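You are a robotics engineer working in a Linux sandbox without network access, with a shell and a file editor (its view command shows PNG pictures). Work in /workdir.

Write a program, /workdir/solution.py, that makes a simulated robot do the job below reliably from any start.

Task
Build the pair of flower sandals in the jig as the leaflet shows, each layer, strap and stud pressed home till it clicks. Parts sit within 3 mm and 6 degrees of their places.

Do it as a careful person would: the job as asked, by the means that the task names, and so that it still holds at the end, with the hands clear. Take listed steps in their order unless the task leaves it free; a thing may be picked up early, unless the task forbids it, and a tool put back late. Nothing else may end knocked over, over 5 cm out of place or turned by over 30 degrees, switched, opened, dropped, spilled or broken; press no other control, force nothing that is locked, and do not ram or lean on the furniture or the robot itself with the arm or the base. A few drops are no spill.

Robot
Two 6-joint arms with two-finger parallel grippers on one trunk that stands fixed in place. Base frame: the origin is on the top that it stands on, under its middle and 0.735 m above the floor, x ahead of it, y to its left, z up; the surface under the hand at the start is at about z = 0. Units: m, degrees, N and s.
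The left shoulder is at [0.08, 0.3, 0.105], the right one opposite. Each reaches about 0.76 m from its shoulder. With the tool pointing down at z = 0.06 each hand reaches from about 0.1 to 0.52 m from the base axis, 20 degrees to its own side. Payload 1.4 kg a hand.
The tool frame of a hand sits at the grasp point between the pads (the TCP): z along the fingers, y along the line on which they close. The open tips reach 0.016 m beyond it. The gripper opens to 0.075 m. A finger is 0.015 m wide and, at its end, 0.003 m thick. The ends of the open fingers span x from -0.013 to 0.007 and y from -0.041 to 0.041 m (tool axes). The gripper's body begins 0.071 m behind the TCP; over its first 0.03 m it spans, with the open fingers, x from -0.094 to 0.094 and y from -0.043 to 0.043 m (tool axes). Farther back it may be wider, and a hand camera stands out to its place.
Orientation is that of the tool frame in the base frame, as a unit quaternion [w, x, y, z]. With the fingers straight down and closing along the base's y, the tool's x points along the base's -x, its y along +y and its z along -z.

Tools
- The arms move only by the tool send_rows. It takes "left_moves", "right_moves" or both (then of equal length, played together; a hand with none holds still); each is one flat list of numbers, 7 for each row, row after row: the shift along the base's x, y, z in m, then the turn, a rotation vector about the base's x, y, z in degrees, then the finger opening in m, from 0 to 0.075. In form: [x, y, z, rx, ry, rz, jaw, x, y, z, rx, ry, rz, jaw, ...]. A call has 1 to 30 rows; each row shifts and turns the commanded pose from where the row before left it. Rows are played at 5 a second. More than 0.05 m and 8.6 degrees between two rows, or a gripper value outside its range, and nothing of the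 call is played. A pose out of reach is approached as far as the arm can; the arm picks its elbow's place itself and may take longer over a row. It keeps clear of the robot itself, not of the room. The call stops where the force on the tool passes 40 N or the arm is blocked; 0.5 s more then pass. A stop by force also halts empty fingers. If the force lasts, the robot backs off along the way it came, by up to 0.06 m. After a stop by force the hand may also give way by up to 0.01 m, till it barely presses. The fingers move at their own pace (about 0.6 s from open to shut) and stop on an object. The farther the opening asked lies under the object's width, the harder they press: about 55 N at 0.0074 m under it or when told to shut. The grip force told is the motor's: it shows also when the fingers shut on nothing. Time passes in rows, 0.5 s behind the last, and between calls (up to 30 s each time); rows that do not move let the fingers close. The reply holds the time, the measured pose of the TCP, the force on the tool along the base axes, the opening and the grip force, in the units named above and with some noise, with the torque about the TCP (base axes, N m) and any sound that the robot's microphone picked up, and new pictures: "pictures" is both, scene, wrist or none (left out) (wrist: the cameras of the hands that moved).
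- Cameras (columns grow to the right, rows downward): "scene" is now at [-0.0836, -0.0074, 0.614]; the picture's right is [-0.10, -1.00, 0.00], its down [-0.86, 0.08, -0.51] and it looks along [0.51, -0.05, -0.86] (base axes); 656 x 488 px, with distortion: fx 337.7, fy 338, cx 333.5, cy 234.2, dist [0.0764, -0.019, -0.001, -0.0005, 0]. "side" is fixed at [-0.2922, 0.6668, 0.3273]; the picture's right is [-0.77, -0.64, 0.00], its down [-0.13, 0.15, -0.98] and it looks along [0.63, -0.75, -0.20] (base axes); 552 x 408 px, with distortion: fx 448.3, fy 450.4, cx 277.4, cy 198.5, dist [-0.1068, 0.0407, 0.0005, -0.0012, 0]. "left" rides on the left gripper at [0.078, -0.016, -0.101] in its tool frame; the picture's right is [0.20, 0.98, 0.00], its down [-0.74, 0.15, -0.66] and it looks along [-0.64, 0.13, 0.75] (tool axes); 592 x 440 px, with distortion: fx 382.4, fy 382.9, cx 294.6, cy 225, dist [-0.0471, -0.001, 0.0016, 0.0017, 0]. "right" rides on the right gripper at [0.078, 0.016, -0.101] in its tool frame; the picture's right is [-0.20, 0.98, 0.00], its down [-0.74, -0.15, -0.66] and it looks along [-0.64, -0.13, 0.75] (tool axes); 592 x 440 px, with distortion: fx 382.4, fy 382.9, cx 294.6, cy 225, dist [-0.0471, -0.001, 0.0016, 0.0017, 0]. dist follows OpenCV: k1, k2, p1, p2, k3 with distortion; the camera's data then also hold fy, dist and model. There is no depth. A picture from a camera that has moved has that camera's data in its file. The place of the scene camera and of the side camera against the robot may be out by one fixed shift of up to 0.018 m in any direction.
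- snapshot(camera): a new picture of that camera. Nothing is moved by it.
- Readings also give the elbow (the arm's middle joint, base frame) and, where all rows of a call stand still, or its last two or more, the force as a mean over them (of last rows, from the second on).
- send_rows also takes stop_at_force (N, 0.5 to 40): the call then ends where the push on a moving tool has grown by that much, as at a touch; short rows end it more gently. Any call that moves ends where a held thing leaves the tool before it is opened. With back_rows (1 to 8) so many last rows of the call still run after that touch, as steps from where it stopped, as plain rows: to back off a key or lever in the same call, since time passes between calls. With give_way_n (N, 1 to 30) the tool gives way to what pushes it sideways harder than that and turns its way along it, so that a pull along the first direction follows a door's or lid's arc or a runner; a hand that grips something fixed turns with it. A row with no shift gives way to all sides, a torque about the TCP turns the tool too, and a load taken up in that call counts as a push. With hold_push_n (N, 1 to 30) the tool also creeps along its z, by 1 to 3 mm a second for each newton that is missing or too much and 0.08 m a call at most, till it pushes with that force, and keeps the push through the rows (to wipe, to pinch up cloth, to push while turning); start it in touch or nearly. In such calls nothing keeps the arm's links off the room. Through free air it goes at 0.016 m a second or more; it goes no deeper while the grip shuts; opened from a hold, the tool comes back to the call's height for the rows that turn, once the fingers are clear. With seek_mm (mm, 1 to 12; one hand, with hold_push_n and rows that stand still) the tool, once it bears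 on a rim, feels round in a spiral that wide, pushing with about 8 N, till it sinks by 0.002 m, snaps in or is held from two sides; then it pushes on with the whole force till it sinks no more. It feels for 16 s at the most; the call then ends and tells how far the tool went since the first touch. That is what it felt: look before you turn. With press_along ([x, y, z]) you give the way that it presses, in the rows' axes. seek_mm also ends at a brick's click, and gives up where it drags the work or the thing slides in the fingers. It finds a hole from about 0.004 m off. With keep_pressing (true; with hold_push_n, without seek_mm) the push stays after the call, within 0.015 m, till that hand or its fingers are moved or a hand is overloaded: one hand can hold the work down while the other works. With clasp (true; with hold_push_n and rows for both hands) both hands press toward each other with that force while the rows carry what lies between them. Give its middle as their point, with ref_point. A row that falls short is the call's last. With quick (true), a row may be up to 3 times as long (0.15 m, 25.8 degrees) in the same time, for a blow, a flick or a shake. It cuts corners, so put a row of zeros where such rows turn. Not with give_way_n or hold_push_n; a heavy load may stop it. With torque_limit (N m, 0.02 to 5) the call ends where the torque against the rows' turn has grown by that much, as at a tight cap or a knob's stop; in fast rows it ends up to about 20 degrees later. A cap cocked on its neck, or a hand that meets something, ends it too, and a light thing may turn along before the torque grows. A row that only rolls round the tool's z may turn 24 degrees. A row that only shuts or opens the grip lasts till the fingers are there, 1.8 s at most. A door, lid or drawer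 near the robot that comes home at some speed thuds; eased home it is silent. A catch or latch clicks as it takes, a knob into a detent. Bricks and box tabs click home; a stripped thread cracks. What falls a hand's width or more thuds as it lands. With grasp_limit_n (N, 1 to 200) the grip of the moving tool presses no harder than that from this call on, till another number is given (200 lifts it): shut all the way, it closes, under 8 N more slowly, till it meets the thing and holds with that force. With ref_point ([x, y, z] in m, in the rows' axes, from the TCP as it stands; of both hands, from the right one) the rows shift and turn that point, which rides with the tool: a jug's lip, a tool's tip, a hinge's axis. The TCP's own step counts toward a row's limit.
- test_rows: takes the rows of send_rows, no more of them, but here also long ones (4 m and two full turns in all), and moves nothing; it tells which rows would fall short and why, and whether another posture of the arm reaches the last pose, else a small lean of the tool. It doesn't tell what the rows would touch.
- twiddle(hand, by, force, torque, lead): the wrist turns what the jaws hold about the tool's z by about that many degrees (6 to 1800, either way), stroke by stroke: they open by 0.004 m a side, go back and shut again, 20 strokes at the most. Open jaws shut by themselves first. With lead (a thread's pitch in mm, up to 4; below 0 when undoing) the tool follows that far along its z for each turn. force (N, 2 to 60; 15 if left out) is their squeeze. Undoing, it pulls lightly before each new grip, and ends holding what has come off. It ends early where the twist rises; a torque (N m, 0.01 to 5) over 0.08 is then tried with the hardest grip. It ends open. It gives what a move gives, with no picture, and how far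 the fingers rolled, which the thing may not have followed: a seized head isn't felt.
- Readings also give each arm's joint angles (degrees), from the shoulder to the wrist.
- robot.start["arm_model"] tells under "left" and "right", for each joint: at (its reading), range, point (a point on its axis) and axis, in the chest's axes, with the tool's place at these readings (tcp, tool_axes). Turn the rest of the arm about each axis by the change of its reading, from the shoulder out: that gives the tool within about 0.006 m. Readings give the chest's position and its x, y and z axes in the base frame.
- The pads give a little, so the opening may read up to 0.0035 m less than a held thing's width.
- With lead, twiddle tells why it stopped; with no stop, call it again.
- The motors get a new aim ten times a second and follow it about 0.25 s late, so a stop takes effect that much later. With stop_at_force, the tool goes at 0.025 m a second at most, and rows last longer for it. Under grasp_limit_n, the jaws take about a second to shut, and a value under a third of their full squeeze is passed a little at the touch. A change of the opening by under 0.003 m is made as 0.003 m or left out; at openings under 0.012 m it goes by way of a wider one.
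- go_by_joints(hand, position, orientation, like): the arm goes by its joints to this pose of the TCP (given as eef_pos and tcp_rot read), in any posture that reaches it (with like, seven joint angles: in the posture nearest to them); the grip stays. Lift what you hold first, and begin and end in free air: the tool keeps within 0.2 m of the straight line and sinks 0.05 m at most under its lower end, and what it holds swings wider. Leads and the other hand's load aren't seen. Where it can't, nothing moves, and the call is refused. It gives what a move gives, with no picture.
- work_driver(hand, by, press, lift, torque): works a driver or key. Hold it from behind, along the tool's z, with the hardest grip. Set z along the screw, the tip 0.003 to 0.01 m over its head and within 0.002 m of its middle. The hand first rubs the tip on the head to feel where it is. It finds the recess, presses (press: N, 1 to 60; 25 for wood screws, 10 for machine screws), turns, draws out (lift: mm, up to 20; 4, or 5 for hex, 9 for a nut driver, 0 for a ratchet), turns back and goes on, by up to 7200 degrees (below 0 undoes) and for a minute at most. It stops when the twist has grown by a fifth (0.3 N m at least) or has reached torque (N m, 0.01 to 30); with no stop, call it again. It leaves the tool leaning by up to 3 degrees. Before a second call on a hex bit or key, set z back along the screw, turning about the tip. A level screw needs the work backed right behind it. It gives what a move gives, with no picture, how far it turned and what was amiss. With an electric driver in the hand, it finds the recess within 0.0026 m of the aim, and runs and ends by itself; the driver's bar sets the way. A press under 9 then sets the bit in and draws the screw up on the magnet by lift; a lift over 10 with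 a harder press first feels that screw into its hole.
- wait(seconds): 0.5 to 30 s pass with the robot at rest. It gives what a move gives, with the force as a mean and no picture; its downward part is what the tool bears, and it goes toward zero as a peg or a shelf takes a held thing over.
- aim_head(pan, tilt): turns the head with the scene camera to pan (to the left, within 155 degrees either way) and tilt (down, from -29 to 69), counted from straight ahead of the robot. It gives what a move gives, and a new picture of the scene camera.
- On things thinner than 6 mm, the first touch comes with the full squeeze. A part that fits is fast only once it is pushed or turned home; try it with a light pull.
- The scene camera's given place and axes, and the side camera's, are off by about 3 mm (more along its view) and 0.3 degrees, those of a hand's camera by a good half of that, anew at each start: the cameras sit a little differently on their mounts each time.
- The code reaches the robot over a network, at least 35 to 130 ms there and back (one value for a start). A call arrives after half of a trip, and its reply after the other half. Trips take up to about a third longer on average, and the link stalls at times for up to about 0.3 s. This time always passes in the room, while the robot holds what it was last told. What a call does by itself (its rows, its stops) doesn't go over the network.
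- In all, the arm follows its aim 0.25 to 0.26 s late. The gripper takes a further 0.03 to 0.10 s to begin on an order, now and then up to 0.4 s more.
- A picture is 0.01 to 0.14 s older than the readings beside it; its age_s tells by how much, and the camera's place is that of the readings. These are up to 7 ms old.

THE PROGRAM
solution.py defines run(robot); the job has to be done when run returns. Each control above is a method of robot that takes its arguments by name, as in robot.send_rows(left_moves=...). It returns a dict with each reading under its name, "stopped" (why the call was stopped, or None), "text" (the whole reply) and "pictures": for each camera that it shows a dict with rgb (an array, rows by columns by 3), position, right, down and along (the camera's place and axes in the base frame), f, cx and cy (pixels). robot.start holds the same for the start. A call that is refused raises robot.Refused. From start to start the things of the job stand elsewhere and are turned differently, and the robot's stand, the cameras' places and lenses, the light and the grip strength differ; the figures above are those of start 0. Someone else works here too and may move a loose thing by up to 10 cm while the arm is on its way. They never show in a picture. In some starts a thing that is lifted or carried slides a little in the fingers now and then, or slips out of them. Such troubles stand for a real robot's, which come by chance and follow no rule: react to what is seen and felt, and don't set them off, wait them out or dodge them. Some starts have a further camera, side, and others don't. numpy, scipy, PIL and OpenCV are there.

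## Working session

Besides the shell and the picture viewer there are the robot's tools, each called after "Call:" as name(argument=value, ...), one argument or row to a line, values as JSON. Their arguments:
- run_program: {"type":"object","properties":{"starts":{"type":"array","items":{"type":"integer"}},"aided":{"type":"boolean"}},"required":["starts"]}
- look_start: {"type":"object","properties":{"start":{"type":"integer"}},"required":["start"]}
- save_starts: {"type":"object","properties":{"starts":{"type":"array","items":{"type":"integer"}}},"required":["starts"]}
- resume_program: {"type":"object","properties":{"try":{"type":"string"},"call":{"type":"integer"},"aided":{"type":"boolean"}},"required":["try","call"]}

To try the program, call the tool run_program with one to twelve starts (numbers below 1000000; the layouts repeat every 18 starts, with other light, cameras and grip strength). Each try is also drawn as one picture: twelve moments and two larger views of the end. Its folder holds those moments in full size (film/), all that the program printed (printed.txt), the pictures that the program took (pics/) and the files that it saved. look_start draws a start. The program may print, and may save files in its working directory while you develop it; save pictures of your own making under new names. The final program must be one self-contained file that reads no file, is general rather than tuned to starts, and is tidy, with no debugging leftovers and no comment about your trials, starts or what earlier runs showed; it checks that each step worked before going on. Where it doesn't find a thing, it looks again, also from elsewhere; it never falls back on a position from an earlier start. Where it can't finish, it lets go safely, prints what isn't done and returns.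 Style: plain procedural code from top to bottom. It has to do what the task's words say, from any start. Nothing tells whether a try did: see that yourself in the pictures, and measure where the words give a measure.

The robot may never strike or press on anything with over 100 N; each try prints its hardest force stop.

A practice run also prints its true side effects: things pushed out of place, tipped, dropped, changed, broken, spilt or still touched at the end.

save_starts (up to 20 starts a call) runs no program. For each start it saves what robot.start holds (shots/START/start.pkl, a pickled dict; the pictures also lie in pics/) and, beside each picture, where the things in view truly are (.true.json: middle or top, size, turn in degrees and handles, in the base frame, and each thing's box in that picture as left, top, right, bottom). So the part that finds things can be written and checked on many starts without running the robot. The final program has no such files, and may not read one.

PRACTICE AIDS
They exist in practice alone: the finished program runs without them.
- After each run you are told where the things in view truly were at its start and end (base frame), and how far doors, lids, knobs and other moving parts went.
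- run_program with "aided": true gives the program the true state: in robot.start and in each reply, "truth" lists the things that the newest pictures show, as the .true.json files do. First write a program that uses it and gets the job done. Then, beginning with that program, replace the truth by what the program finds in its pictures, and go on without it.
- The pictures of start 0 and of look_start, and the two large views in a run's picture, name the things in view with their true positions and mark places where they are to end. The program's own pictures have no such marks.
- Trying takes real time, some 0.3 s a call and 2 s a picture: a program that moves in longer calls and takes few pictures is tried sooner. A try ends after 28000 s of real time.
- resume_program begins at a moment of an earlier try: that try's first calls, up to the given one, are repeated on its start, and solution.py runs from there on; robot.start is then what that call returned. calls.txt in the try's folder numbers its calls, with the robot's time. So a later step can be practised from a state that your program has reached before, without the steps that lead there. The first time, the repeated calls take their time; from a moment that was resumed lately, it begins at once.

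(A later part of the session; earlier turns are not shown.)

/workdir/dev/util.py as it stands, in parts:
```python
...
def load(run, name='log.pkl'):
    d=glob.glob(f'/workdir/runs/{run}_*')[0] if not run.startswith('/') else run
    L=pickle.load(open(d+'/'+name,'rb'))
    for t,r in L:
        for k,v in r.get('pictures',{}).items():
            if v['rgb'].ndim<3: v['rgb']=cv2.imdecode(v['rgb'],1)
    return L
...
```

```bash
cd /workdir/dev; cat src/d_find.py src/e_plan.py
```

```text
# ---------------------------------------------------------------- finding things

# Tests on log(red / green) and log(blue / green), both counted from the table's.
COLOURS = {
    'tread': lambda r, b: (r > 0.1) & (r < 0.5) & (b < 0.17),
    'midsole': lambda r, b: (r > -0.05) & (r < 0.5) & (b > 0.12),
    'footbed': lambda r, b: (np.abs(r) < 0.1) & (np.abs(b) < 0.25),
    'cushion': lambda r, b: (r < -0.3) & (b > 0.3),
    'toe strap': lambda r, b: r > 0.5,
    'instep strap': lambda r, b: r > 0.5,
    'flower': lambda r, b: (r < -0.04) & (r > -0.3) & (b > 0.12),
    'stud': lambda r, b: (b < -0.33) & (r < 0.45),
}
BLOB_AREAS = {'cushion': (250, 900), 'toe strap': (350, 2600), 'instep strap': (350, 2600),
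              'flower': (200, 1100), 'stud': (40, 330)}
GROUND_STEP = 2.5


def ground_grid(step, z=0.):
    x, y = np.meshgrid(np.arange(TABLE[0], TABLE[1], step), np.arange(TABLE[2], TABLE[3], step))
    return np.dstack([x, y, np.full(x.shape, z)])


def tint(view):
    """The picture's colours as differences from the table's."""
    if 'tint' not in view:
        logs = np.log(view['rgb'] + 10)
        colours = logs[..., ::2] - logs[..., 1:2]
        table = ground_grid(10).reshape(-1, 3)
        uv = pixels(view, table[height_at(S['bench'], table) == 0])
        uv = uv[sample(view['free'], uv) > 2]
        view['tint'] = colours - np.median(sample(colours, uv) if len(uv) > 50 else colours.reshape(-1, 2), 0)
    return view['tint']


def colour_share(views, thing, others=()):
    """How much of the thing, as far as it is in sight, has the colour of its kind."""
    points, votes = skin(thing)[::3], []
    for view in views:
        uv = pixels(view, points)
        seen = (sample(view['free'], uv) > 2) & ~hidden(points, view['pose'][:3, 3], others)
        votes.append(COLOURS[thing['kind']](*sample(tint(view), uv[seen]).T))
    votes = np.concatenate(votes)
    return votes.mean() if len(votes) else 0


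def ground_edges(views, z, farthest):
    """The views' edges, laid on the level plane at height z and averaged."""
    grid = ground_grid(GROUND_STEP, z)
    total, weights = np.zeros(grid.shape[:2] + (2,), np.float32), np.full(grid.shape[:2], 1e-3, np.float32)
    for view in views:
        uv, distance = pixels(view, grid).astype(np.float32), norm(grid - view['pose'][:3, 3], axis=2)
        smooth = cv2.GaussianBlur(tone(view), (0, 0), 0.35 * GROUND_STEP * view['f'] / view['pose'][2, 3])
        weight = (sample(view['free'], uv) > 7) * (distance < farthest) * (view['pose'][2, 3] / distance) ** 3
        total += edge_field(cv2.remap(smooth, uv, None, cv2.INTER_LINEAR), 0.02) * weight[..., None]
        weights += weight
    return cv2.GaussianBlur(total / weights[..., None], (0, 0), 0.8)


def match_outline(edges, loop, yaws, count):
    """The best places of an outline among the edges on a plane, as (score, pose)."""
    half = int(norm(loop, axis=1).max() / GROUND_STEP) + 2
    best, best_yaw = np.zeros(edges.shape[:2], np.float32), np.zeros(edges.shape[:2])
    for yaw in yaws:
        turned = loop @ turn('z', yaw)[:2, :2].T
        kernel = np.zeros((2 * half + 1, 2 * half + 1, 2), np.float32)
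        column, row = np.round(turned / GROUND_STEP + half).astype(int).T
        np.add.at(kernel, (row, column), doubled(loop_normals(turned)) / len(loop))
        score = sum(cv2.filter2D(edges[..., i], -1, kernel[..., i], borderType=cv2.BORDER_CONSTANT) for i in (0, 1))
        best_yaw[score > best] = yaw
        best = np.maximum(best, score)
    found = []
    for _ in range(count):
        row, column = np.unravel_index(best.argmax(), best.shape)
        place = shift(TABLE[0] + GROUND_STEP * column, TABLE[2] + GROUND_STEP * row)
        found.append((best[row, column], place @ turn('z', best_yaw[row, column])))
        cv2.circle(best, (int(column), int(row)), 12, 0, -1)
    return found


def find_jig():
    """Find the jig with the head camera, and set the robot's base in the jig's frame."""
    picture, (pan, tilt) = S['robot'].snapshot(camera='scene')['pictures']['scene'], S['now']['head pan, tilt']
    plate = rectangle((0, 0), *JIG_SIZE[:2], [70, 70])
    for other_pan, other_tilt in ((pan + 20, tilt), (pan - 20, tilt), (0, 45), (-40, 50), (30, 50), (pan, tilt)):
        view = as_view(picture, S['base'] @ camera_pose(picture))
        score, pose = match_outline(ground_edges([view], JIG_SIZE[2], 1200), plate, (0, -2, 2), 1)[0]
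        if score > 0.33:
            S['base'] = inv(origin(pose)) @ S['base']
            return
        picture = S['robot'].aim_head(pan=other_pan, tilt=other_tilt)['pictures']['scene']
    raise Trouble('the jig is not in sight')


def viewpoints(hand, targets, count, nearest, farthest):
    """Joint angles, drawn at random, from which the hand's camera looks down on one of the targets."""
    rng, mount = S['rng'], S['mount'][hand]
    target = targets[rng.integers(len(targets), size=count)]
    x, y, _ = (target - foot(hand)[:3, 3]).T
    pose = (turn('z', np.degrees(np.arctan2(y, x))) @ turn('y', rng.uniform(-50, 15, count))
            @ turn('x', rng.uniform(-40, 40, count)) @ turn('z', rng.uniform(-115, 115, count)) @ DOWN)
    ray = pose[:, :3, :3] @ mount[:3, :3] @ unit(np.array([0, -0.22, 1]))
    pose[:, :3, 3] = target - ray * rng.uniform(nearest, farthest, (count, 1)) - pose[:, :3, :3] @ mount[:3, 3]
    q, margin = joints_for(hand, pose)
    q = q[(margin > 8) & (ray[:, 2] < -0.6)]
    return q[room(hand, q, 75, chart()) > 30] if len(q) else q


def in_sight(hand, q, points, border):
    """Which points the hand's camera would see well from each of the joint angles."""
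    cameras, blank = tool_at(hand, q) @ S['mount'][hand], S['blank'][hand]
    rays = points - cameras[:, None, :3, 3]
    distance = norm(rays, axis=2)
    free = sample(blank['free'], project(blank, carry(inv(cameras), points))) > border
    return free & (distance < 400) & (rays[..., 2] < -0.6 * distance)


def calibrate(hand):
    """Look at the jig in the postures that the arm's errors leave most in doubt. Gives the views."""
    marks, views = shape('jig', 1)['edges'][::9, 0], []
    for _ in range(12):
        q = viewpoints(hand, marks * (0.3, 0.3, 1), 1500, 190, 330)
        if not len(q):
            break
        share = in_sight(hand, q, marks, 10).mean(1)
        q = q[np.argsort(-share)[:max(3, (share > 0.62).sum()) if views else 3][:60]]
        travel(hand, max(q, key=lambda one: np.linalg.slogdet(doubt(hand, one))[1]))
        view = look(hand)
        if anchor(view, count=800 if views else 4000):
            views.append(view)
        if len(views) == 6:
            break
    return views


def survey(targets):
    """Views from the hands that between them cover the target points."""
    q = {hand: viewpoints(hand, targets, 2500, 210, 330) for hand in SIDES}
    sight = {hand: in_sight(hand, q[hand], targets, 28) for hand in SIDES if len(q[hand])}
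    unseen, chosen, views = np.ones(len(targets), bool), {hand: [] for hand in SIDES}, []
    while sight:
        gain, hand, i = max(((s @ (1 * unseen)).max(), hand, (s @ (1 * unseen)).argmax()) for hand, s in sight.items())
        if gain < 3:
            break
        unseen &= ~sight[hand][i]
        chosen[hand].append(q[hand][i])
    for hand in sorted(SIDES, key=lambda one: one != S['working']):
        while chosen[hand]:
            nearest = np.argmin([np.abs(one - joints(hand)).max() for one in chosen[hand]])
            travel(hand, chosen[hand].pop(nearest))
            set_fingers(hand, 75)
            views.append(look(hand))
    return views


def resting(kind, side):
    """The ways in which a part rests on a level top. A strap is taken to lie with its toe edge up."""
    if kind not in STRAPS:
        return [np.eye(4)]
    _, _, width, half = STRAPS[kind]
    skew = np.arctan(STAGGER / half * side)
    return [shift(z=width / 2 * np.cos(skew)) @ turn('y', -90) @ turn('z', -np.degrees(skew)), shift(z=TAB)]


def best_views(views, thing, count):
    """The views that show most of a thing, and largest."""
    points = skin(thing)[::9]
    worth = [(sample(view['free'], pixels(view, points)) > 6).mean() ** 2
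             * view['pose'][2, 3] / norm(view['pose'][:3, 3] - thing['pose'][:3, 3]) ** 2 for view in views]
    return [views[i] for i in np.argsort(worth)[::-1][:count]]


def rated(views, thing, sway, yaw):
    """A guess fitted to the views, with a rating of how well edges and colour bear it out."""
    others, pivot = known(), origin(thing['pose'])
    found = fit(views, [thing], pivot, spread((sway, sway, 1.5, 0.4, 0.4, yaw)), others)
    seeming = dict(thing, pose=found['motion'] @ thing['pose'])
    rating = found['quality'] * min(1, found['seen'] / 30) * min(1, colour_share(views, seeming, others) / 0.5)
    return dict(thing, pose=slid(thing['pose'], seeming['pose']), rating=rating, rise=found['twist'][2])


def sole_guesses(views, kind, side):
    guesses = []
    for z in (STAND, 0) if kind == 'footbed' else (0,):
        edges = ground_edges(views, z + KINDS[kind]['top'], 480)
        for _, pose in match_outline(edges, sole_outline(side), range(0, 360, 5), 7):
            thing = dict(kind=kind, side=side, pose=shift(z=z) @ pose)
            near = best_views(views, thing, 2)
            if colour_share(near, thing, known()) > 0.3:
                guesses.append(rated(near, thing, 2.5, 3))
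    return guesses


def blobs(views, kind):
    """Patches of a kind's colour that no known thing accounts for, as (view, a point under the patch)."""
    found, heights = [], chart()['tips']
    for view in views:
        mask = (COLOURS[kind](*np.moveaxis(tint(view), 2, 0)) & (view['free'] > 2)).astype(np.uint8)
        for thing in known():
            if thing['kind'] == kind or (thing['kind'] in STRAPS and kind in STRAPS):
                cv2.fillConvexPoly(mask, cv2.convexHull(pixels(view, skin(thing)).clip(-999, 999).astype(np.int32)), 0)
        mask = cv2.morphologyEx(cv2.morphologyEx(mask, cv2.MORPH_OPEN, np.ones((3, 3))), cv2.MORPH_CLOSE, np.ones((5, 5)))
        _, labels, stats, centres = cv2.connectedComponentsWithStats(mask)
        for label in np.flatnonzero(stats[:, 4] > 40)[1:]:
            ray = view['pose'][:3, :3] @ unit(np.r_[(centres[label] - view['centre']) / view['f'], 1])
            way = view['pose'][:3, 3] + ray * np.arange(60., 480)[:, None]
            middle = 11 if kind in STRAPS else 0.55 * KINDS[kind]['top']
            hits = np.flatnonzero(way[:, 2] < height_at(heights, way) + middle)
            if len(hits) and height_at(S['bench'], way[hits[0]]) < 10:
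                distance, low, high = 60 + hits[0], *BLOB_AREAS[kind]
                cut = view['free'][labels == label].min() < 4
                if low < stats[label, 4] * (distance / view['f']) ** 2 < high:
                    found.append((distance / -ray[2] + 500 * cut, view, way[hits[0]], height_at(heights, way[hits[0]])))
    kept = []
    for _, view, point, ground in sorted(found, key=lambda one: one[0]):
        if sum(norm(point - before) < 18 for _, before, _ in kept) < 2:
            kept.append((view, point, ground))
    return kept


def small_guesses(views, kind, side):
    guesses = []
    for view, point, ground in blobs(views, kind):
        eye, things = view['pose'][:3, 3], []
        for rest in resting(kind, side):
            for yaw in range(0, 360 // KINDS[kind]['turns'], 15):
                thing = dict(kind=kind, side=side, pose=turn('z', yaw) @ rest)
                middle = skin(thing).mean(0)
                x, y, _ = eye + (point - eye) * (ground + middle[2] - eye[2]) / (point[2] - eye[2]) - middle
                things.append(dict(thing, pose=shift(x, y, ground) @ thing['pose']))
        if len(things) > 3:
            sway = spread((3, 3, 0.1, 0.1, 0.1, 5))
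            things.sort(key=lambda one: -rough_fit([view], [one], origin(one['pose']), sway, count=100, finest=2)[1])
        guesses += [rated([view], thing, 3, 7) for thing in things[:3]]
    return guesses


def identify(views):
    """Find the parts that are lost in the views."""
    for kind in KINDS:
        missing = [part for part in S['parts'] if part['kind'] == kind and part['lost']]
        handed = kind in SOLES or kind in STRAPS
        sides = {part['side'] for part in missing} if handed else {1} if missing else ()
        guesses = [guess for side in sides for guess in (sole_guesses if kind in SOLES else small_guesses)(views, kind, side)]
        taken = []
        for guess in sorted(guesses, key=lambda one: -one['rating']):
            middle = skin(guess).mean(0)
            free = all(norm(middle - skin(thing).mean(0)) > (45 if kind in SOLES else 13)
                       for thing in known()[1:] + taken if (thing['kind'] in SOLES) == (kind in SOLES))
            wanting = [side for side in sides if side == guess['side']]
            places = len([part for part in missing if part['side'] in wanting or not handed])
            if guess['rating'] > 0.45 and free and sum(one['side'] == guess['side'] for one in taken) < places:
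                taken.append(guess)
        for guess in sorted(taken, key=lambda one: -one['pose'][1, 3]):
            part = next(part for part in missing if part['lost'] and (part['side'] == guess['side'] or not handed))
            part.update(pose=guess['pose'], lost=False, level=True)
            if kind == 'footbed' and abs(guess['pose'][2, 3] - STAND) < 1:
                S['stands'].append(carry(guess['pose'], np.mgrid[-54:55:3, -21:22:3, 0:1].reshape(3, -1).T))


def learn_from_soles(views):
    """Soles that lie level tell a camera's height and lean, which calibrates the arms far from the jig."""
    for view in views:
        for part in S['parts']:
            if part['kind'] in SOLES and not part['lost']:
                refresh(view)
                sighting(view, part, 3, teach=True)
    for view in views:
        refresh(view)


def refresh(view):
    view['pose'] = tool_at(view['hand'], view['q']) @ S['mount'][view['hand']]


def sighting(view, part, sway, teach=False):
    """Fit a loose part to a hand's view; its place is in doubt by the sway."""
    pivot, lean = origin(part['pose']), 0.2 if part['level'] else 3
    looseness = spread((sway, sway, lean, lean, lean, 1.2 * sway))
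    reckoned = view['pose'] @ inv(S['mount'][view['hand']])
    covariance = looseness + reframed(doubt(view['hand'], view['q']), inv(pivot) @ reckoned)
    found = fit([view], [part], pivot, covariance, [thing for thing in known() if thing is not part])
    if teach and found['quality'] > 0.6 and found['seen'] > 110:
        learn(view, found, pivot, covariance, looseness)
    return found


def table_points(centre=None, radius=0):
    points = ground_grid(22).reshape(-1, 3)
    keep = (height_at(S['bench'], points) < 10) & (points[:, 0] > S['base'][0, 3] + 20)
    return points[keep if centre is None else keep & (norm(points[:, :2] - centre[:2], axis=1) < radius)]


def search(part):
    """Look for a lost part round where it last was, and then all over the table."""
    for radius in (70, 170, None, None):
        if part['lost'] and (radius is None or part['pose'] is not None):
            points = table_points(part['pose'][:3, 3] if radius else None, radius)
            views = survey(points) if len(points) else []
            if views:
                identify(views)
    if part['lost']:
        raise Trouble(f"the {part['name']} is nowhere to be seen")


# ---------------------------------------------------------------- planning grasps and regrasps

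def grip_pose(point, yaw=0., tilt=0., deeper=0.):
    """The tool with its tips at a point of a part. A tilt below 0 lowers the camera."""
    return shift(*point) @ turn('z', yaw) @ turn('y', tilt) @ DOWN @ shift(*-TIP) @ shift(z=deeper)


def grasps(part):
    """Tool poses in the part's frame, a price for each, and whether the part can be seated with it."""
    kind, found = part['kind'], []
    if kind in SOLES:
        for tilt in (0, -15, -30, 14):
            z = (3 if kind == 'midsole' else 1.5) + 5.4 * abs(np.sin(np.radians(tilt)))
            found += [(grip_pose((-15, 3 * part['side'], z), yaw, tilt), abs(tilt) / 25, True) for yaw in (0, 180)]
    elif kind in STRAPS:
        for tilt, z, deeper, price in ((0, 2.5, 0, 0), (-12, 3, 0, 1), (12, 3, 0, 1), (41, 1, 0, 0), (45, 1, 0, 0.3),
                                       (-53, 1, 0, 0.3), (90, 2, 1, 0), (-90, 2, 1, 0), (68, 1.5, 0, 0.2),
                                       (-68, 1.5, 0, 0.2), (112, 2, 0, 0.4), (-112, 2, 0, 0.4)):
            found += [(grip_pose((0, 0, z), yaw, tilt, deeper), price, abs(tilt) < 20) for yaw in (0, 180)]
    else:
        z, yaws = {'cushion': (7.3, range(0, 360, 30)), 'flower': (1.2, range(0, 360, 36)),
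                   'stud': (2, range(0, 360, 30))}[kind]
        for tilt in (0, -15, -30):
            lifted = z + (5.4 * abs(np.sin(np.radians(tilt))) if kind != 'cushion' else 0)
            found += [(grip_pose((0, 0, lifted), yaw, tilt), abs(tilt) / 12, True) for yaw in yaws]
    return tuple(map(np.array, zip(*found)))


def opening_for(part):
    return int(KINDS[part['kind']]['width'] + (19 if part['kind'] in SOLES else 14))


def parent(part):
    carrier = KINDS[part['kind']]['on']
    return next(thing for thing in [S['jig']] + S['parts']
                if thing['kind'] == carrier and (carrier == 'jig' or thing['side'] == part['side']))


def seat_pose(part):
    x, y, z = KINDS[part['kind']]['seat']
    return parent(part)['pose'] @ shift(x, y * part['side'], z)


def effort(hand, poses, opening, maps, slack=0.):
    """A price for having the tool at each of the poses and 35 mm back from it; infinite where it can't be."""
    flat = poses.reshape(-1, 4, 4)
    (q, margin), (q_back, margin_back) = joints_for(hand, flat), joints_for(hand, backed(flat, 35))
    margin = np.minimum(margin, margin_back + 2)
    price = np.full(len(flat), np.inf)
    ok = np.flatnonzero(margin > 5 - 2 * slack)
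    for angles_, least in ((q, 0.5 - slack), (q_back, 8 - slack)):
        if len(ok):
            ok = ok[room(hand, angles_[ok], opening, maps, margin='tips') > least]
    if len(ok):
        crowded = above(maps['gripper'], carry(flat[ok], gripper_points(hand, opening)[0])) < -1
        price[ok] = np.maximum(22 - margin[ok], 0) / 14 + 0.4 * crowded
    return price.reshape(poses.shape[:-2])


def free_spots(part, maps, count):
    """Random places on the table for the part: the poses to let go of it in, and those it comes to rest in."""
    rng, rests = S['rng'], resting(part['kind'], part['side'])
    place = shift(rng.uniform(S['base'][0, 3] + 150, TABLE[1] - 60, count), rng.uniform(-390, 360, count))
    place = place @ turn('z', rng.uniform(0, 360, count))
    which = rng.integers(len(rests), size=count)
    rest = np.array(rests)[which]
    standing = (which == 1) & (part['kind'] in STRAPS)
    release = place @ shift(z=0.8 + 0.8 * standing) @ rest @ turn('y', standing * rng.choice((-4, 4), count))
    points = carry(release, shape(part['kind'], part['side'])['skin'][::17])
    points += 8 * unit(points - points.mean(1, keepdims=True))
    clear = height_at(maps['gripper'], points).max(1) == 0
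    return release[clear], (place @ rest)[clear]


def plan(part):
    """Price all the ways from where the part is to its seat, by way of regrasps on the table."""
    maps, (grips, prices, seating), turns = chart(part), grasps(part), KINDS[part['kind']]['turns']
    seats = seat_pose(part) @ turn('z', np.arange(turns) * 360 / turns)
    release, rest = free_spots(part, maps, 1800 if part['kind'] in STRAPS else 900)
    release, rest = np.concatenate([seats, release]), np.concatenate([seats, rest])

    def efforts(poses):
        return np.hstack([effort(hand, poses[:, None] @ grips, opening_for(part), maps) + prices / 2 for hand in SIDES])

    put, take = efforts(release), efforts(np.concatenate([part['pose'][None], rest[turns:]]))
    put[:turns, ~np.tile(seating, 2)] = np.inf
    to_go = np.r_[np.zeros(turns), np.full(len(release) - turns, np.inf)]
    for _ in range(5):
        onward = (put + to_go[:, None]).min(0)
        to_go[turns:] = 3 + (take[1:] + onward).min(1)
    best = np.argmin(take[0] + onward)
    if not np.isfinite(take[0, best] + onward[best]):
        raise Trouble(f"no grasp of the {part['name']} leads to its seat")
    return dict(hand=list(SIDES)[best // len(grips)], grip=grips[best % len(grips)], seating=seating[best % len(grips)],
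                release=release, rest=rest, to_go=to_go, part=part)
```

```bash
cd /workdir/dev; cat src/f_do.py; cat util.py; ls ../runs; ls ../shots/0 ../shots/0/pics
```

```text
# ---------------------------------------------------------------- handling parts

def locate(hand, part, sway):
    """Where a loose part seems to be to this hand. Raises Trouble if it is no longer there."""
    view = look(hand)
    found = sighting(view, part, sway)
    seeming = found['motion'] @ part['pose']
    if found['quality'] < 0.45 or colour_share([view], dict(part, pose=seeming)) < 0.25:
        part['lost'] = True
        raise Trouble(f"the {part['name']} is not where it was")
    part['pose'] = slid(part['pose'], seeming) if part['level'] else seeming
    return seeming


def held_thing(view, pose):
    """The held part at a pose in the tool's frame, as a view's gripper has it. Foam is squeezed narrower."""
    held = S['held']
    squeeze = min(1, gape(held['hand']) / KINDS['midsole']['width']) if held['part']['kind'] == 'midsole' else 1
    return dict(held['part'], pose=view['pose'] @ inv(S['mount'][held['hand']]) @ np.diag([1, squeeze, 1, 1]) @ pose)


def sense_grip(view):
    """Measure how the part sits between the fingers, looking farther if it has slid."""
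    held = S['held']
    gripper = view['pose'] @ inv(S['mount'][held['hand']])
    thing, pivot = held_thing(view, held['expected']), gripper @ shift(*TIP)
    sigmas = np.array([1.5, 0.6, 1, 1.2, 2.5, 2])
    found = fit([view], [thing], pivot, spread(sigmas))
    if found['quality'] < 0.75 or norm(found['twist'] / sigmas) > 3.5:
        wide = fit([view], [thing], pivot, spread((5, 1, 4, 3, 9, 4)), count=2500)
        if wide['quality'] > found['quality'] + 0.05:
            held['expected'] = inv(gripper) @ wide['motion'] @ gripper @ held['expected']
            found = dict(wide, motion=np.eye(4))
    held['pose'] = inv(gripper) @ found['motion'] @ gripper @ held['expected']
    return found['quality']


def pick(way):
    part, hand, grip = way['part'], way['hand'], way['grip']
    seeming = part['pose']
    travel(hand, joints_for(hand, backed(seeming @ grip, 38))[0])
    set_fingers(hand, opening_for(part))
    for gap, sway in ((38, 5), (14, 2)):
        go(hand, backed(seeming @ grip, gap), 4)
        seeming = locate(hand, part, sway)
        if not np.isfinite(effort(hand, part['pose'] @ grip, opening_for(part), chart(part), 1)):
            raise Trouble(f"the {part['name']} needs another grasp")
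    go(hand, backed(seeming @ grip, 3), 1.5, 2)
    go(hand, seeming @ grip, 0.8)
    set_fingers(hand, 0, grasp_limit_n=40)
    width, wanted = gape(hand), KINDS[part['kind']]['width']
    if not (0.5 * wanted if part['kind'] == 'midsole' else wanted - 4) < width < wanted + 4:
        raise Trouble(f"the fingers missed the {part['name']}")
    S['held'] = dict(way, width=width, pose=inv(grip), expected=inv(grip))
    go(hand, shift(z=32) @ seeming @ grip, tries=1)
    sense_grip(look(hand))


def let_go(hand):
    part, S['held'] = S['held']['part'], None
    set_fingers(hand, opening_for(part))
    go(hand, backed(tool(hand), 35), 6, 2)


def put_down(release, rest):
    held = S['held']
    hand = held['hand']
    travel(hand, joints_for(hand, shift(z=30) @ release @ inv(held['pose']))[0])
    go(hand, shift(z=8) @ release @ inv(held['pose']), 3)
    sense_grip(look(hand))
    go(hand, release @ inv(held['pose']), 1, 2)
    held['part'].update(pose=rest, level=True)
    let_go(hand)


def sandal(side):
    return [part for part in S['parts'] if part['home'] and part['side'] == side]


def follow_sandal(view, side, others):
    """A sandal has some play between the jig's pins: keep track of it."""
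    parts = sandal(side)
    if parts:
        found = fit([view], parts, origin(parts[0]['pose']), spread((0.5, 0.5, 0.2, 0.1, 0.1, 0.4)), [S['jig'], *others])
        if found['quality'] > 0.55 and found['seen'] > 40:
            motion = slid(parts[0]['pose'], found['motion'] @ parts[0]['pose']) @ inv(parts[0]['pose'])
            for part in parts:
                part['pose'] = motion @ part['pose']


def aim_at_seat(way_round):
    """Look at the held part and its seat. Gives the tool's pose, as the arm reckons it, that seats the part."""
    held = S['held']
    hand, part = held['hand'], held['part']
    view = look(hand)
    if sense_grip(view) < 0.35:
        raise Trouble(f"the {part['name']} sits askew in the fingers")
    load = [held_thing(view, held['pose'])]
    if not anchor(view, load):
        raise Trouble('the jig cannot be made out')
    follow_sandal(view, part['side'], load)
    drift = tool(hand) @ S['mount'][hand] @ inv(view['pose'])
    return drift @ seat_pose(part) @ way_round @ inv(held['pose'])


def push(hand, force, **options):
    command(hand, STILL.repeat(6, 0), strict=False, hold_push_n=force, press_along=[0, 0, -1], **options)


def insert(way_round):
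    """Line the held part up over its seat and lower it in. Gives the tool's pose when it is seated."""
    hand, entry = S['held']['hand'], KINDS[S['held']['part']['kind']]['entry']
    goal = seat_pose(S['held']['part']) @ way_round @ inv(S['held']['pose'])
    travel(hand, joints_for(hand, shift(z=entry + 24) @ goal)[0])
    go(hand, shift(z=entry + 14) @ goal, 3)
    for attempt in range(5):
        for _ in range(4):
            goal = aim_at_seat(way_round)
            if norm(offset(tool(hand), shift(z=entry + 3) @ goal) * (1, 1, 0.3, 0.3, 0.3, 0.5)) < 1:
                break
            go(hand, shift(z=entry + 3) @ goal, 0.7)
        for gap in entry + np.array([1.5, 0.3, -1, -2.5]):
            go(hand, shift(z=gap) @ goal, tries=1)
        push(hand, 5)
        if tool(hand)[2, 3] - goal[2, 3] > 0.45 * entry and attempt:
            push(hand, 8, seek_mm=2.5)
        if S['clicked'] or tool(hand)[2, 3] - goal[2, 3] < 0.45 * entry:
            return goal
        go(hand, shift(z=entry + 4) @ goal, 1.5)
    go(hand, shift(z=entry + 25) @ goal)
    S['held']['seating'] = False
    raise Trouble(f"the {S['held']['part']['name']} does not go in")


def press_with_fingertips(hand, part):
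    """Press on the top of a part that has not clicked in the grip."""
    touch = part['pose'] @ shift(z=KINDS[part['kind']]['top'])
    pose = tool(hand)
    pose[:3, 3] = touch[:3, 3] - pose[:3, :3] @ TIP
    go(hand, shift(z=12) @ pose)
    set_fingers(hand, 0)
    view = look(hand)
    if anchor(view, [part]):
        pose = tool(hand) @ S['mount'][hand] @ inv(view['pose']) @ pose
    go(hand, shift(z=2) @ pose, 0.8)
    for force in (5, 12, 18, 24, 29):
        if not S['clicked']:
            push(hand, force)
    go(hand, shift(z=15) @ pose, 3)
    set_fingers(hand, opening_for(part))


def inspect(hand, part):
    """Measure a part that has been let go on its seat. Tells whether it sits there."""
    view = look(hand)
    anchor(view, [part])
    follow_sandal(view, part['side'], [part])
    found = fit([view], [part], origin(part['pose']), spread((1.5, 1.5, 1.5, 1.5, 1.5, 3)), landmarks())
    seeming = found['motion'] @ part['pose']
    x, y, z, roll, pitch, yaw = offset(part['pose'], seeming)
    lean = 1.8 if part['kind'] in SOLES else 5
    sits = found['quality'] > 0.45 and np.hypot(x, y) < 2.7 and z < 2 and np.hypot(roll, pitch) < lean and abs(yaw) < 4.5
    part.update(pose=slid(part['pose'], seeming) if sits else part['pose'] if S['clicked'] else seeming,
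                level=sits, lost=found['quality'] <= 0.45 and not S['clicked'])
    return sits


def seat(way_round):
    hand, part = S['held']['hand'], S['held']['part']
    kind = KINDS[part['kind']]
    S['clicked'] = False
    insert(way_round)
    for force in (10, 16, 22) if kind['click'] else () if part['kind'] == 'flower' else (12,):
        if not S['clicked']:
            push(hand, force)
    part['pose'] = seat_pose(part) @ way_round
    let_go(hand)
    sits = inspect(hand, part)
    if sits and kind['click'] and not S['clicked']:
        press_with_fingertips(hand, part)
    part['home'] = S['clicked'] if kind['click'] else sits
    if not part['home']:
        if sits and part['kind'] in STRAPS:
            # A strap looks the same from both ends, but clicks only one way round.
            part['pose'] = part['pose'] @ turn('z', 180)
        raise Trouble(f"the {part['name']} " + ('does not click' if sits else 'does not sit right'))


def deliver():
    """Take the held part to its seat or, if this grip won't do for that, to the best spot for a regrasp."""
    held = S['held']
    part, turns = held['part'], KINDS[held['part']['kind']]['turns']
    poses = held['release'] @ inv(held['pose'])
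    price = effort(held['hand'], poses, opening_for(part), chart(part), 1.5) + np.minimum(held['to_go'], 50)
    price += 0.001 * norm(poses[:, :3, 3] - tool(held['hand'])[:3, 3], axis=1)
    if not held['seating']:
        price[:turns] = np.inf
    best = np.argmin(price)
    if not np.isfinite(price[best]):
        put_down(shift(z=1) @ part['pose'], part['pose'])
    elif best < turns:
        seat(turn('z', best * 360 / turns))
    else:
        put_down(held['release'][best], held['rest'][best])


def back_off():
    """After trouble: open an empty hand, and lift it clear."""
    hand = S['working']
    try:
        if not S['held']:
            set_fingers(hand, max(S['opening'][hand], min(75, round(gape(hand)) + 14)))
        if room(hand, joints(hand), round(gape(hand)), chart()) < 25:
            go(hand, backed(tool(hand), 25), 6, 2, strict=False)
    except Trouble as trouble:
        print(trouble)


def persist(step, *arguments):
    """Take a step, and after trouble take it again."""
    for _ in range(8):
        try:
            return step(*arguments)
        except Trouble as trouble:
            print(trouble)
            back_off()
            if S['held']:
                S['held']['troubles'] = S['held'].get('troubles', 0) + 1
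                S['held']['seating'] &= S['held']['troubles'] < 2
    raise Trouble('giving up')


def fit_part(part):
    for _ in range(7):
        if not S['held']:
            if part['lost']:
                search(part)
            pick(plan(part))
        deliver()
        if part['home']:
            return
    raise Trouble(f"the {part['name']} gets no nearer to its seat")


# ---------------------------------------------------------------- the job

def set_up(robot):
    S.update(robot=robot, now=dict(robot.start), rng=np.random.default_rng(0), base=shift(-300, 160),
             errors={hand: ERROR_MEAN.copy() for hand in SIDES}, lessons={hand: [] for hand in SIDES},
             opening={hand: 75 for hand in SIDES}, jig=dict(kind='jig', side=1, pose=np.eye(4)), stands=[],
             held=None, clicked=False, working='right', surveyed=False)
    S['error covariance'] = {hand: spread(ERROR_SPREAD) for hand in SIDES}
    S['parts'] = [dict(kind=kind, side=side, name=f'{name} {kind}', pose=None, lost=True, home=False, level=True)
                  for kind in KINDS for name, side in SIDES.items()]
    S['mount'] = {hand: find_mount(hand, [robot.start['pictures'][hand]]) for hand in SIDES}
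    S['blank'] = {hand: hand_view(hand, robot.start['pictures'][hand]) for hand in SIDES}


def raise_arms():
    for hand in SIDES:
        poses = links(np.linspace(joints(hand), PARKED, 16))[-1]
        command(hand, np.vstack([offset(a, b) for a, b in zip(poses, poses[1:])] + [STILL]))


def take_stock():
    """Calibrate both arms at the jig and find the parts."""
    views = [view for hand in ('right', 'left') for view in calibrate(hand)] + survey(table_points())
    for view in views:
        refresh(view)
    identify(views)
    learn_from_soles(views)
    S['surveyed'] = True


def stand_down():
    """Put down what is still held, and take the hands away."""
    if S['held']:
        S['held']['seating'] = False
        deliver()
    travel(S['working'], PARKED)


def run(robot):
    set_up(robot)
    try:
        raise_arms()
        find_jig()
        S['bench'] = bench_heights()
        persist(take_stock)
        for part in S['parts']:
            persist(fit_part, part)
    except Trouble as trouble:
        print(trouble)
    try:
        if 'bench' in S:
            persist(stand_down)
    except Trouble as trouble:
        print(trouble)
    undone = [part['name'] for part in S['parts'] if not part['home']]
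    print('Not done: ' + ', '.join(undone) if undone else 'Both sandals are built.')
import pickle, cv2, numpy as np, glob
def load(run, name='log.pkl'):
    d=glob.glob(f'/workdir/runs/{run}_*')[0] if not run.startswith('/') else run
    L=pickle.load(open(d+'/'+name,'rb'))
    for t,r in L:
        for k,v in r.get('pictures',{}).items():
            if v['rgb'].ndim<3: v['rgb']=cv2.imdecode(v['rgb'],1)
    return L
def montage(ims,cols,name,scale=1):
    ims=[cv2.resize(i,None,fx=scale,fy=scale,interpolation=cv2.INTER_CUBIC if scale>1 else cv2.INTER_AREA) for i in ims]
    h=max(i.shape[0] for i in ims); w=max(i.shape[1] for i in ims)
    rows=(len(ims)+cols-1)//cols
    M=np.zeros((rows*h,cols*w,3),np.uint8)
    for k,i in enumerate(ims):
        if i.ndim==2: i=np.dstack([i]*3)
        M[k//cols*h:k//cols*h+i.shape[0],k%cols*w:k%cols*w+i.shape[1]]=i
    cv2.imwrite('/workdir/view/'+name+'.png',M[:,:,::-1])
def shots(L,tag):
    return [(r,c,p) for t,r in L if t==tag for c,p in r['pictures'].items()]
002_start0
003_start0
004_start0
005_start0
006_start0
007_start0
008_start0
009_start0
010_start0
011_start0
012_start0
013_start0
../shots/0:
pics
start.pkl

../shots/0/pics:
000_left.json
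000_left.png
000_left.true.json
000_right.json
000_right.png
000_right.true.json
000_scene.json
000_scene.png
000_scene.true.json
000_side.json
000_side.png
000_side.true.json
```

View /workdir/start0/pics/000_scene.png

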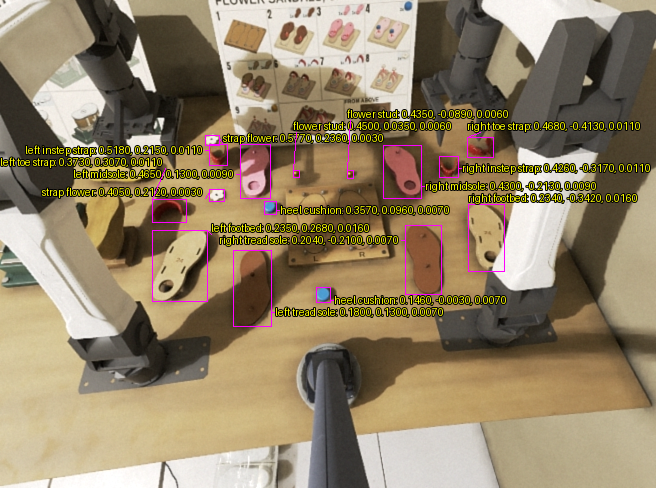

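```bash
cd /workdir; python -c "
import json
d=json.load(open('shots/0/pics/000_scene.true.json'))
print(type(d)); 
for x in (d if isinstance(d,list) else d.get('things',d)): print(x)
" | cut -c1-330; ls runs/013_start0 | head -20; head -5 runs/013_start0/calls.txt; cat dev/x0.py | head -60
```

```text
<class 'dict'>
{'name': 'left tread sole', 'centre': [0.18, 0.13, 0.007], 'size': [0.151, 0.067, 0.014], 'yaw': -180.0, 'tilt': 0, 'foot_top_z': [0.0, 0.014], 'box': [233, 250, 271, 326]}
{'name': 'heel cushion', 'centre': [0.146, -0.003, 0.007], 'size': [0.025, 0.025, 0.013], 'yaw': -145.0, 'tilt': 0, 'foot_top_z': [0.0, 0.013], 'box': [316, 287, 330, 302]}
{'name': 'strap flower', 'centre': [0.577, 0.236, 0.003], 'size': [0.03, 0.029, 0.006], 'yaw': 67.0, 'tilt': 0, 'foot_top_z': [0.0, 0.006], 'box': [205, 135, 219, 145]}
{'name': 'right tread sole', 'centre': [0.204, -0.21, 0.007], 'size': [0.151, 0.067, 0.014], 'yaw': -7.0, 'tilt': 0, 'foot_top_z': [0.0, 0.014], 'box': [405, 225, 441, 294]}
{'name': 'heel cushion', 'centre': [0.357, 0.096, 0.007], 'size': [0.025, 0.025, 0.013], 'yaw': 61.0, 'tilt': 0, 'foot_top_z': [0.0, 0.013], 'box': [264, 201, 276, 214]}
{'name': 'strap flower', 'centre': [0.405, 0.212, 0.003], 'size': [0.03, 0.029, 0.006], 'yaw': 99.0, 'tilt': 0, 'foot_top_z': [0.0, 0.006], 'box': [209, 189, 224, 201]}
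{'name': 'left midsole', 'centre': [0.465, 0.13, 0.009], 'size': [0.151, 0.067, 0.017], 'yaw': 0.0, 'tilt': 0, 'foot_top_z': [0.0, 0.017], 'box': [240, 144, 270, 198]}
{'name': 'left footbed', 'centre': [0.235, 0.268, 0.016], 'size': [0.151, 0.067, 0.007], 'yaw': -19.0, 'tilt': 0, 'foot_top_z': [0.012, 0.019], 'box': [152, 230, 207, 301]}
{'name': 'left toe strap', 'centre': [0.373, 0.307, 0.011], 'size': [0.03, 0.055, 0.048], 'yaw': 91.0, 'tilt': 91, 'foot_top_z': [-0.007, 0.03], 'box': [152, 199, 186, 222]}
{'name': 'left instep strap', 'centre': [0.518, 0.215, 0.011], 'size': [0.028, 0.039, 0.046], 'yaw': -86.0, 'tilt': 91, 'foot_top_z': [-0.007, 0.028], 'box': [209, 144, 227, 165]}
{'name': 'flower stud', 'centre': [0.45, 0.035, 0.006], 'size': [0.014, 0.014, 0.012], 'yaw': -87.0, 'tilt': 0, 'foot_top_z': [0.0, 0.013], 'box': [293, 170, 299, 177]}
{'name': 'right midsole', 'centre': [0.43, -0.213, 0.009], 'size': [0.151, 0.067, 0.017], 'yaw': 5.0, 'tilt': 0, 'foot_top_z': [0.0, 0.017], 'box': [383, 145, 421, 198]}
{'name': 'right footbed', 'centre': [0.234, -0.342, 0.016], 'size': [0.151, 0.067, 0.007], 'yaw': -11.0, 'tilt': 0, 'foot_top_z': [0.012, 0.019], 'box': [468, 204, 504, 271]}
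{'name': 'right toe strap', 'centre': [0.468, -0.413, 0.011], 'size': [0.03, 0.055, 0.048], 'yaw': 120.0, 'tilt': 91, 'foot_top_z': [-0.007, 0.03], 'box': [467, 137, 493, 157]}
{'name': 'right instep strap', 'centre': [0.426, -0.317, 0.011], 'size': [0.028, 0.039, 0.046], 'yaw': 80.0, 'tilt': 91, 'foot_top_z': [-0.007, 0.028], 'box': [439, 156, 458, 177]}
{'name': 'flower stud', 'centre': [0.435, -0.089, 0.006], 'size': [0.014, 0.014, 0.012], 'yaw': 95.0, 'tilt': 0, 'foot_top_z': [0.0, 0.013], 'box': [347, 170, 353, 178]}
calls.txt
film
film.png
log.pkl
pics
printed.txt
solution.py
1 1.2 s send_rows
2 4.0 s send_rows
3 4.0 s snapshot
4 5.2 s send_rows
5 5.3 s snapshot
LOG=[]
CAL0={'left':np.array([-0.63, 0.99, -0.37, -1.9, -2.72, 0.87, 0.53, 0.6, -8.35, -3.5, 0.93, -0.09, -0.9]),'right':np.array([0.62, 0.99, 0.21, 4.31, 1.92, -2.54, 0.69, 0.4, 21.07, 3.16, -3.0, 0.44, -1.02])}
np.set_printoptions(precision=1,suppress=True,linewidth=200)
def init(robot):
    S.update(robot=robot,now=dict(robot.start),cal=CAL0,jaw={h:0.075 for h in HANDS}); LOG.append(('start',robot.start))
def keep(tag,r):
    S['now'].update(r); LOG.append((tag,dict(S['now'],pictures=r.get('pictures',{}),text=r.get('text')))); return r
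def save():
    out=[]
    for t,r in LOG:
        r=dict(r); r['pictures']={k:dict(v,rgb=cv2.imencode('.png',v['rgb'])[1]) for k,v in r['pictures'].items()}; out.append((t,r))
    pickle.dump(out,open('log.pkl','wb'))
def extra(r): return [l for l in r['text'].split('\n') if not l.startswith(('left_','right_','chest','head','clock','left joints','right joints','truth','hardest','stops so'))]
def send(h,rows,tag='move',**kw):
    while rows:
        part,rows=rows[:30],rows[30:]
        r=keep(tag,S['robot'].send_rows(**{h+'_moves':[float(x) for row in part for x in list(row)+[S['jaw'][h]]]},**kw))
        if extra(r): print('   ',len(LOG)-1,tag,extra(r))
        if r['stopped']: break
    return r
def between(A,B,step=.03):
    d=B[:3,3]-A[:3,3]; rv=np.degrees(untwist(B@inv(A))[3:]); n=max(1,int(np.ceil(max(np.linalg.norm(d)/step,np.linalg.norm(rv)/7))))
    return [np.r_[d,rv]/n]*n
Z=[np.zeros(6)]
def go(h,T,tol=1.0,step=.03,tries=3,**kw):
    for i in range(tries):
        r=send(h,between(read_pose(h),aim(h,T),step)+Z,**kw); e=untwist(inv(T)@tool(h))
        if r['stopped'] or np.linalg.norm(e*[1000,1000,1000,80,80,80])<tol: break
    return e*[1000,1000,1000,57.3,57.3,57.3]
def travel(h,T):
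    q0=angles(h,read_pose(h))[0]; q1,m=angles(h,aim(h,T))
    if m<0: print('out of reach',q1)
    n=int(np.abs(q1-q0).max()/6)+1; W=links(h,np.linspace(q0,q1,n+1))[4]
    send(h,[r for A,B in zip(W,W[1:]) for r in between(A,B,.045)]+Z)
def jaw(h,w,**kw):
    S['jaw'][h]=w; return send(h,Z*3,'jaw',**kw)
def snap(c,tag): return keep(tag,S['robot'].snapshot(camera=c))
def state(h,msg): print(msg,'p',tool(h)[:3,3]*1000,'F',S['now'][h+'_ft_force'],'w',S['now'][h+'_grip_width'],S['now'][h+'_finger_force'])
def truth(name,near=None):
    ts=[t for t in S['now']['truth'] if name in t['name']]
    if near is not None: ts.sort(key=lambda t:np.hypot(t['centre'][0]-near[0],t['centre'][1]-near[1]))
    return ts[0]
def tpose(t): return shift(t['centre'][0],t['centre'][1],t['foot_top_z'][0])@turn('z',t['yaw'])
def show(name,near=None):
    t=truth(name,near); print('  truth',t['name'],t['centre'],t['yaw'],t['tilt'],t['foot_top_z'])
JIG=shift(.3049,-.0403,0)@turn('z',.07)
UP=lambda z:shift(z=z)

def put(h,name,T,G,goal,w,grip=40,forces=(4,8,14,20,25),near=None,hover=.012):
    print('==',name)
    jaw(h,w); A=T@G; B=A.copy(); B[2,3]=.10; travel(h,B); go(h,UP(.04)@A); snap(h,'pre '+name); print(go(h,A)); snap(h,'at '+name)
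    jaw(h,0,grasp_limit_n=grip); state(h,'shut'); go(h,UP(.04)@A,tries=1); snap(h,'held '+name); show(name,A[:2,3]); go(h,B,tries=1)
    A=goal@G; B=A.copy(); B[2,3]=max(.12,A[2,3]+.04); travel(h,B); go(h,UP(.025)@A); snap(h,'over '+name); print(go(h,UP(hover)@A,tol=.6)); snap(h,'over '+name); show(name,A[:2,3])
    print('goal z',A[2,3]*1000)
    send(h,[np.array([0,0,-.002,0,0,0])]*int(hover*500+4),stop_at_force=6); state(h,'touch')
    for f in forces:
        send(h,Z*8,hold_push_n=f); state(h,'push %d'%f)
    snap(h,'pressed '+name); show(name,A[:2,3]); jaw(h,w); go(h,UP(.05)@tool(h),tries=1); snap(h,'after '+name); show(name,A[:2,3])
```

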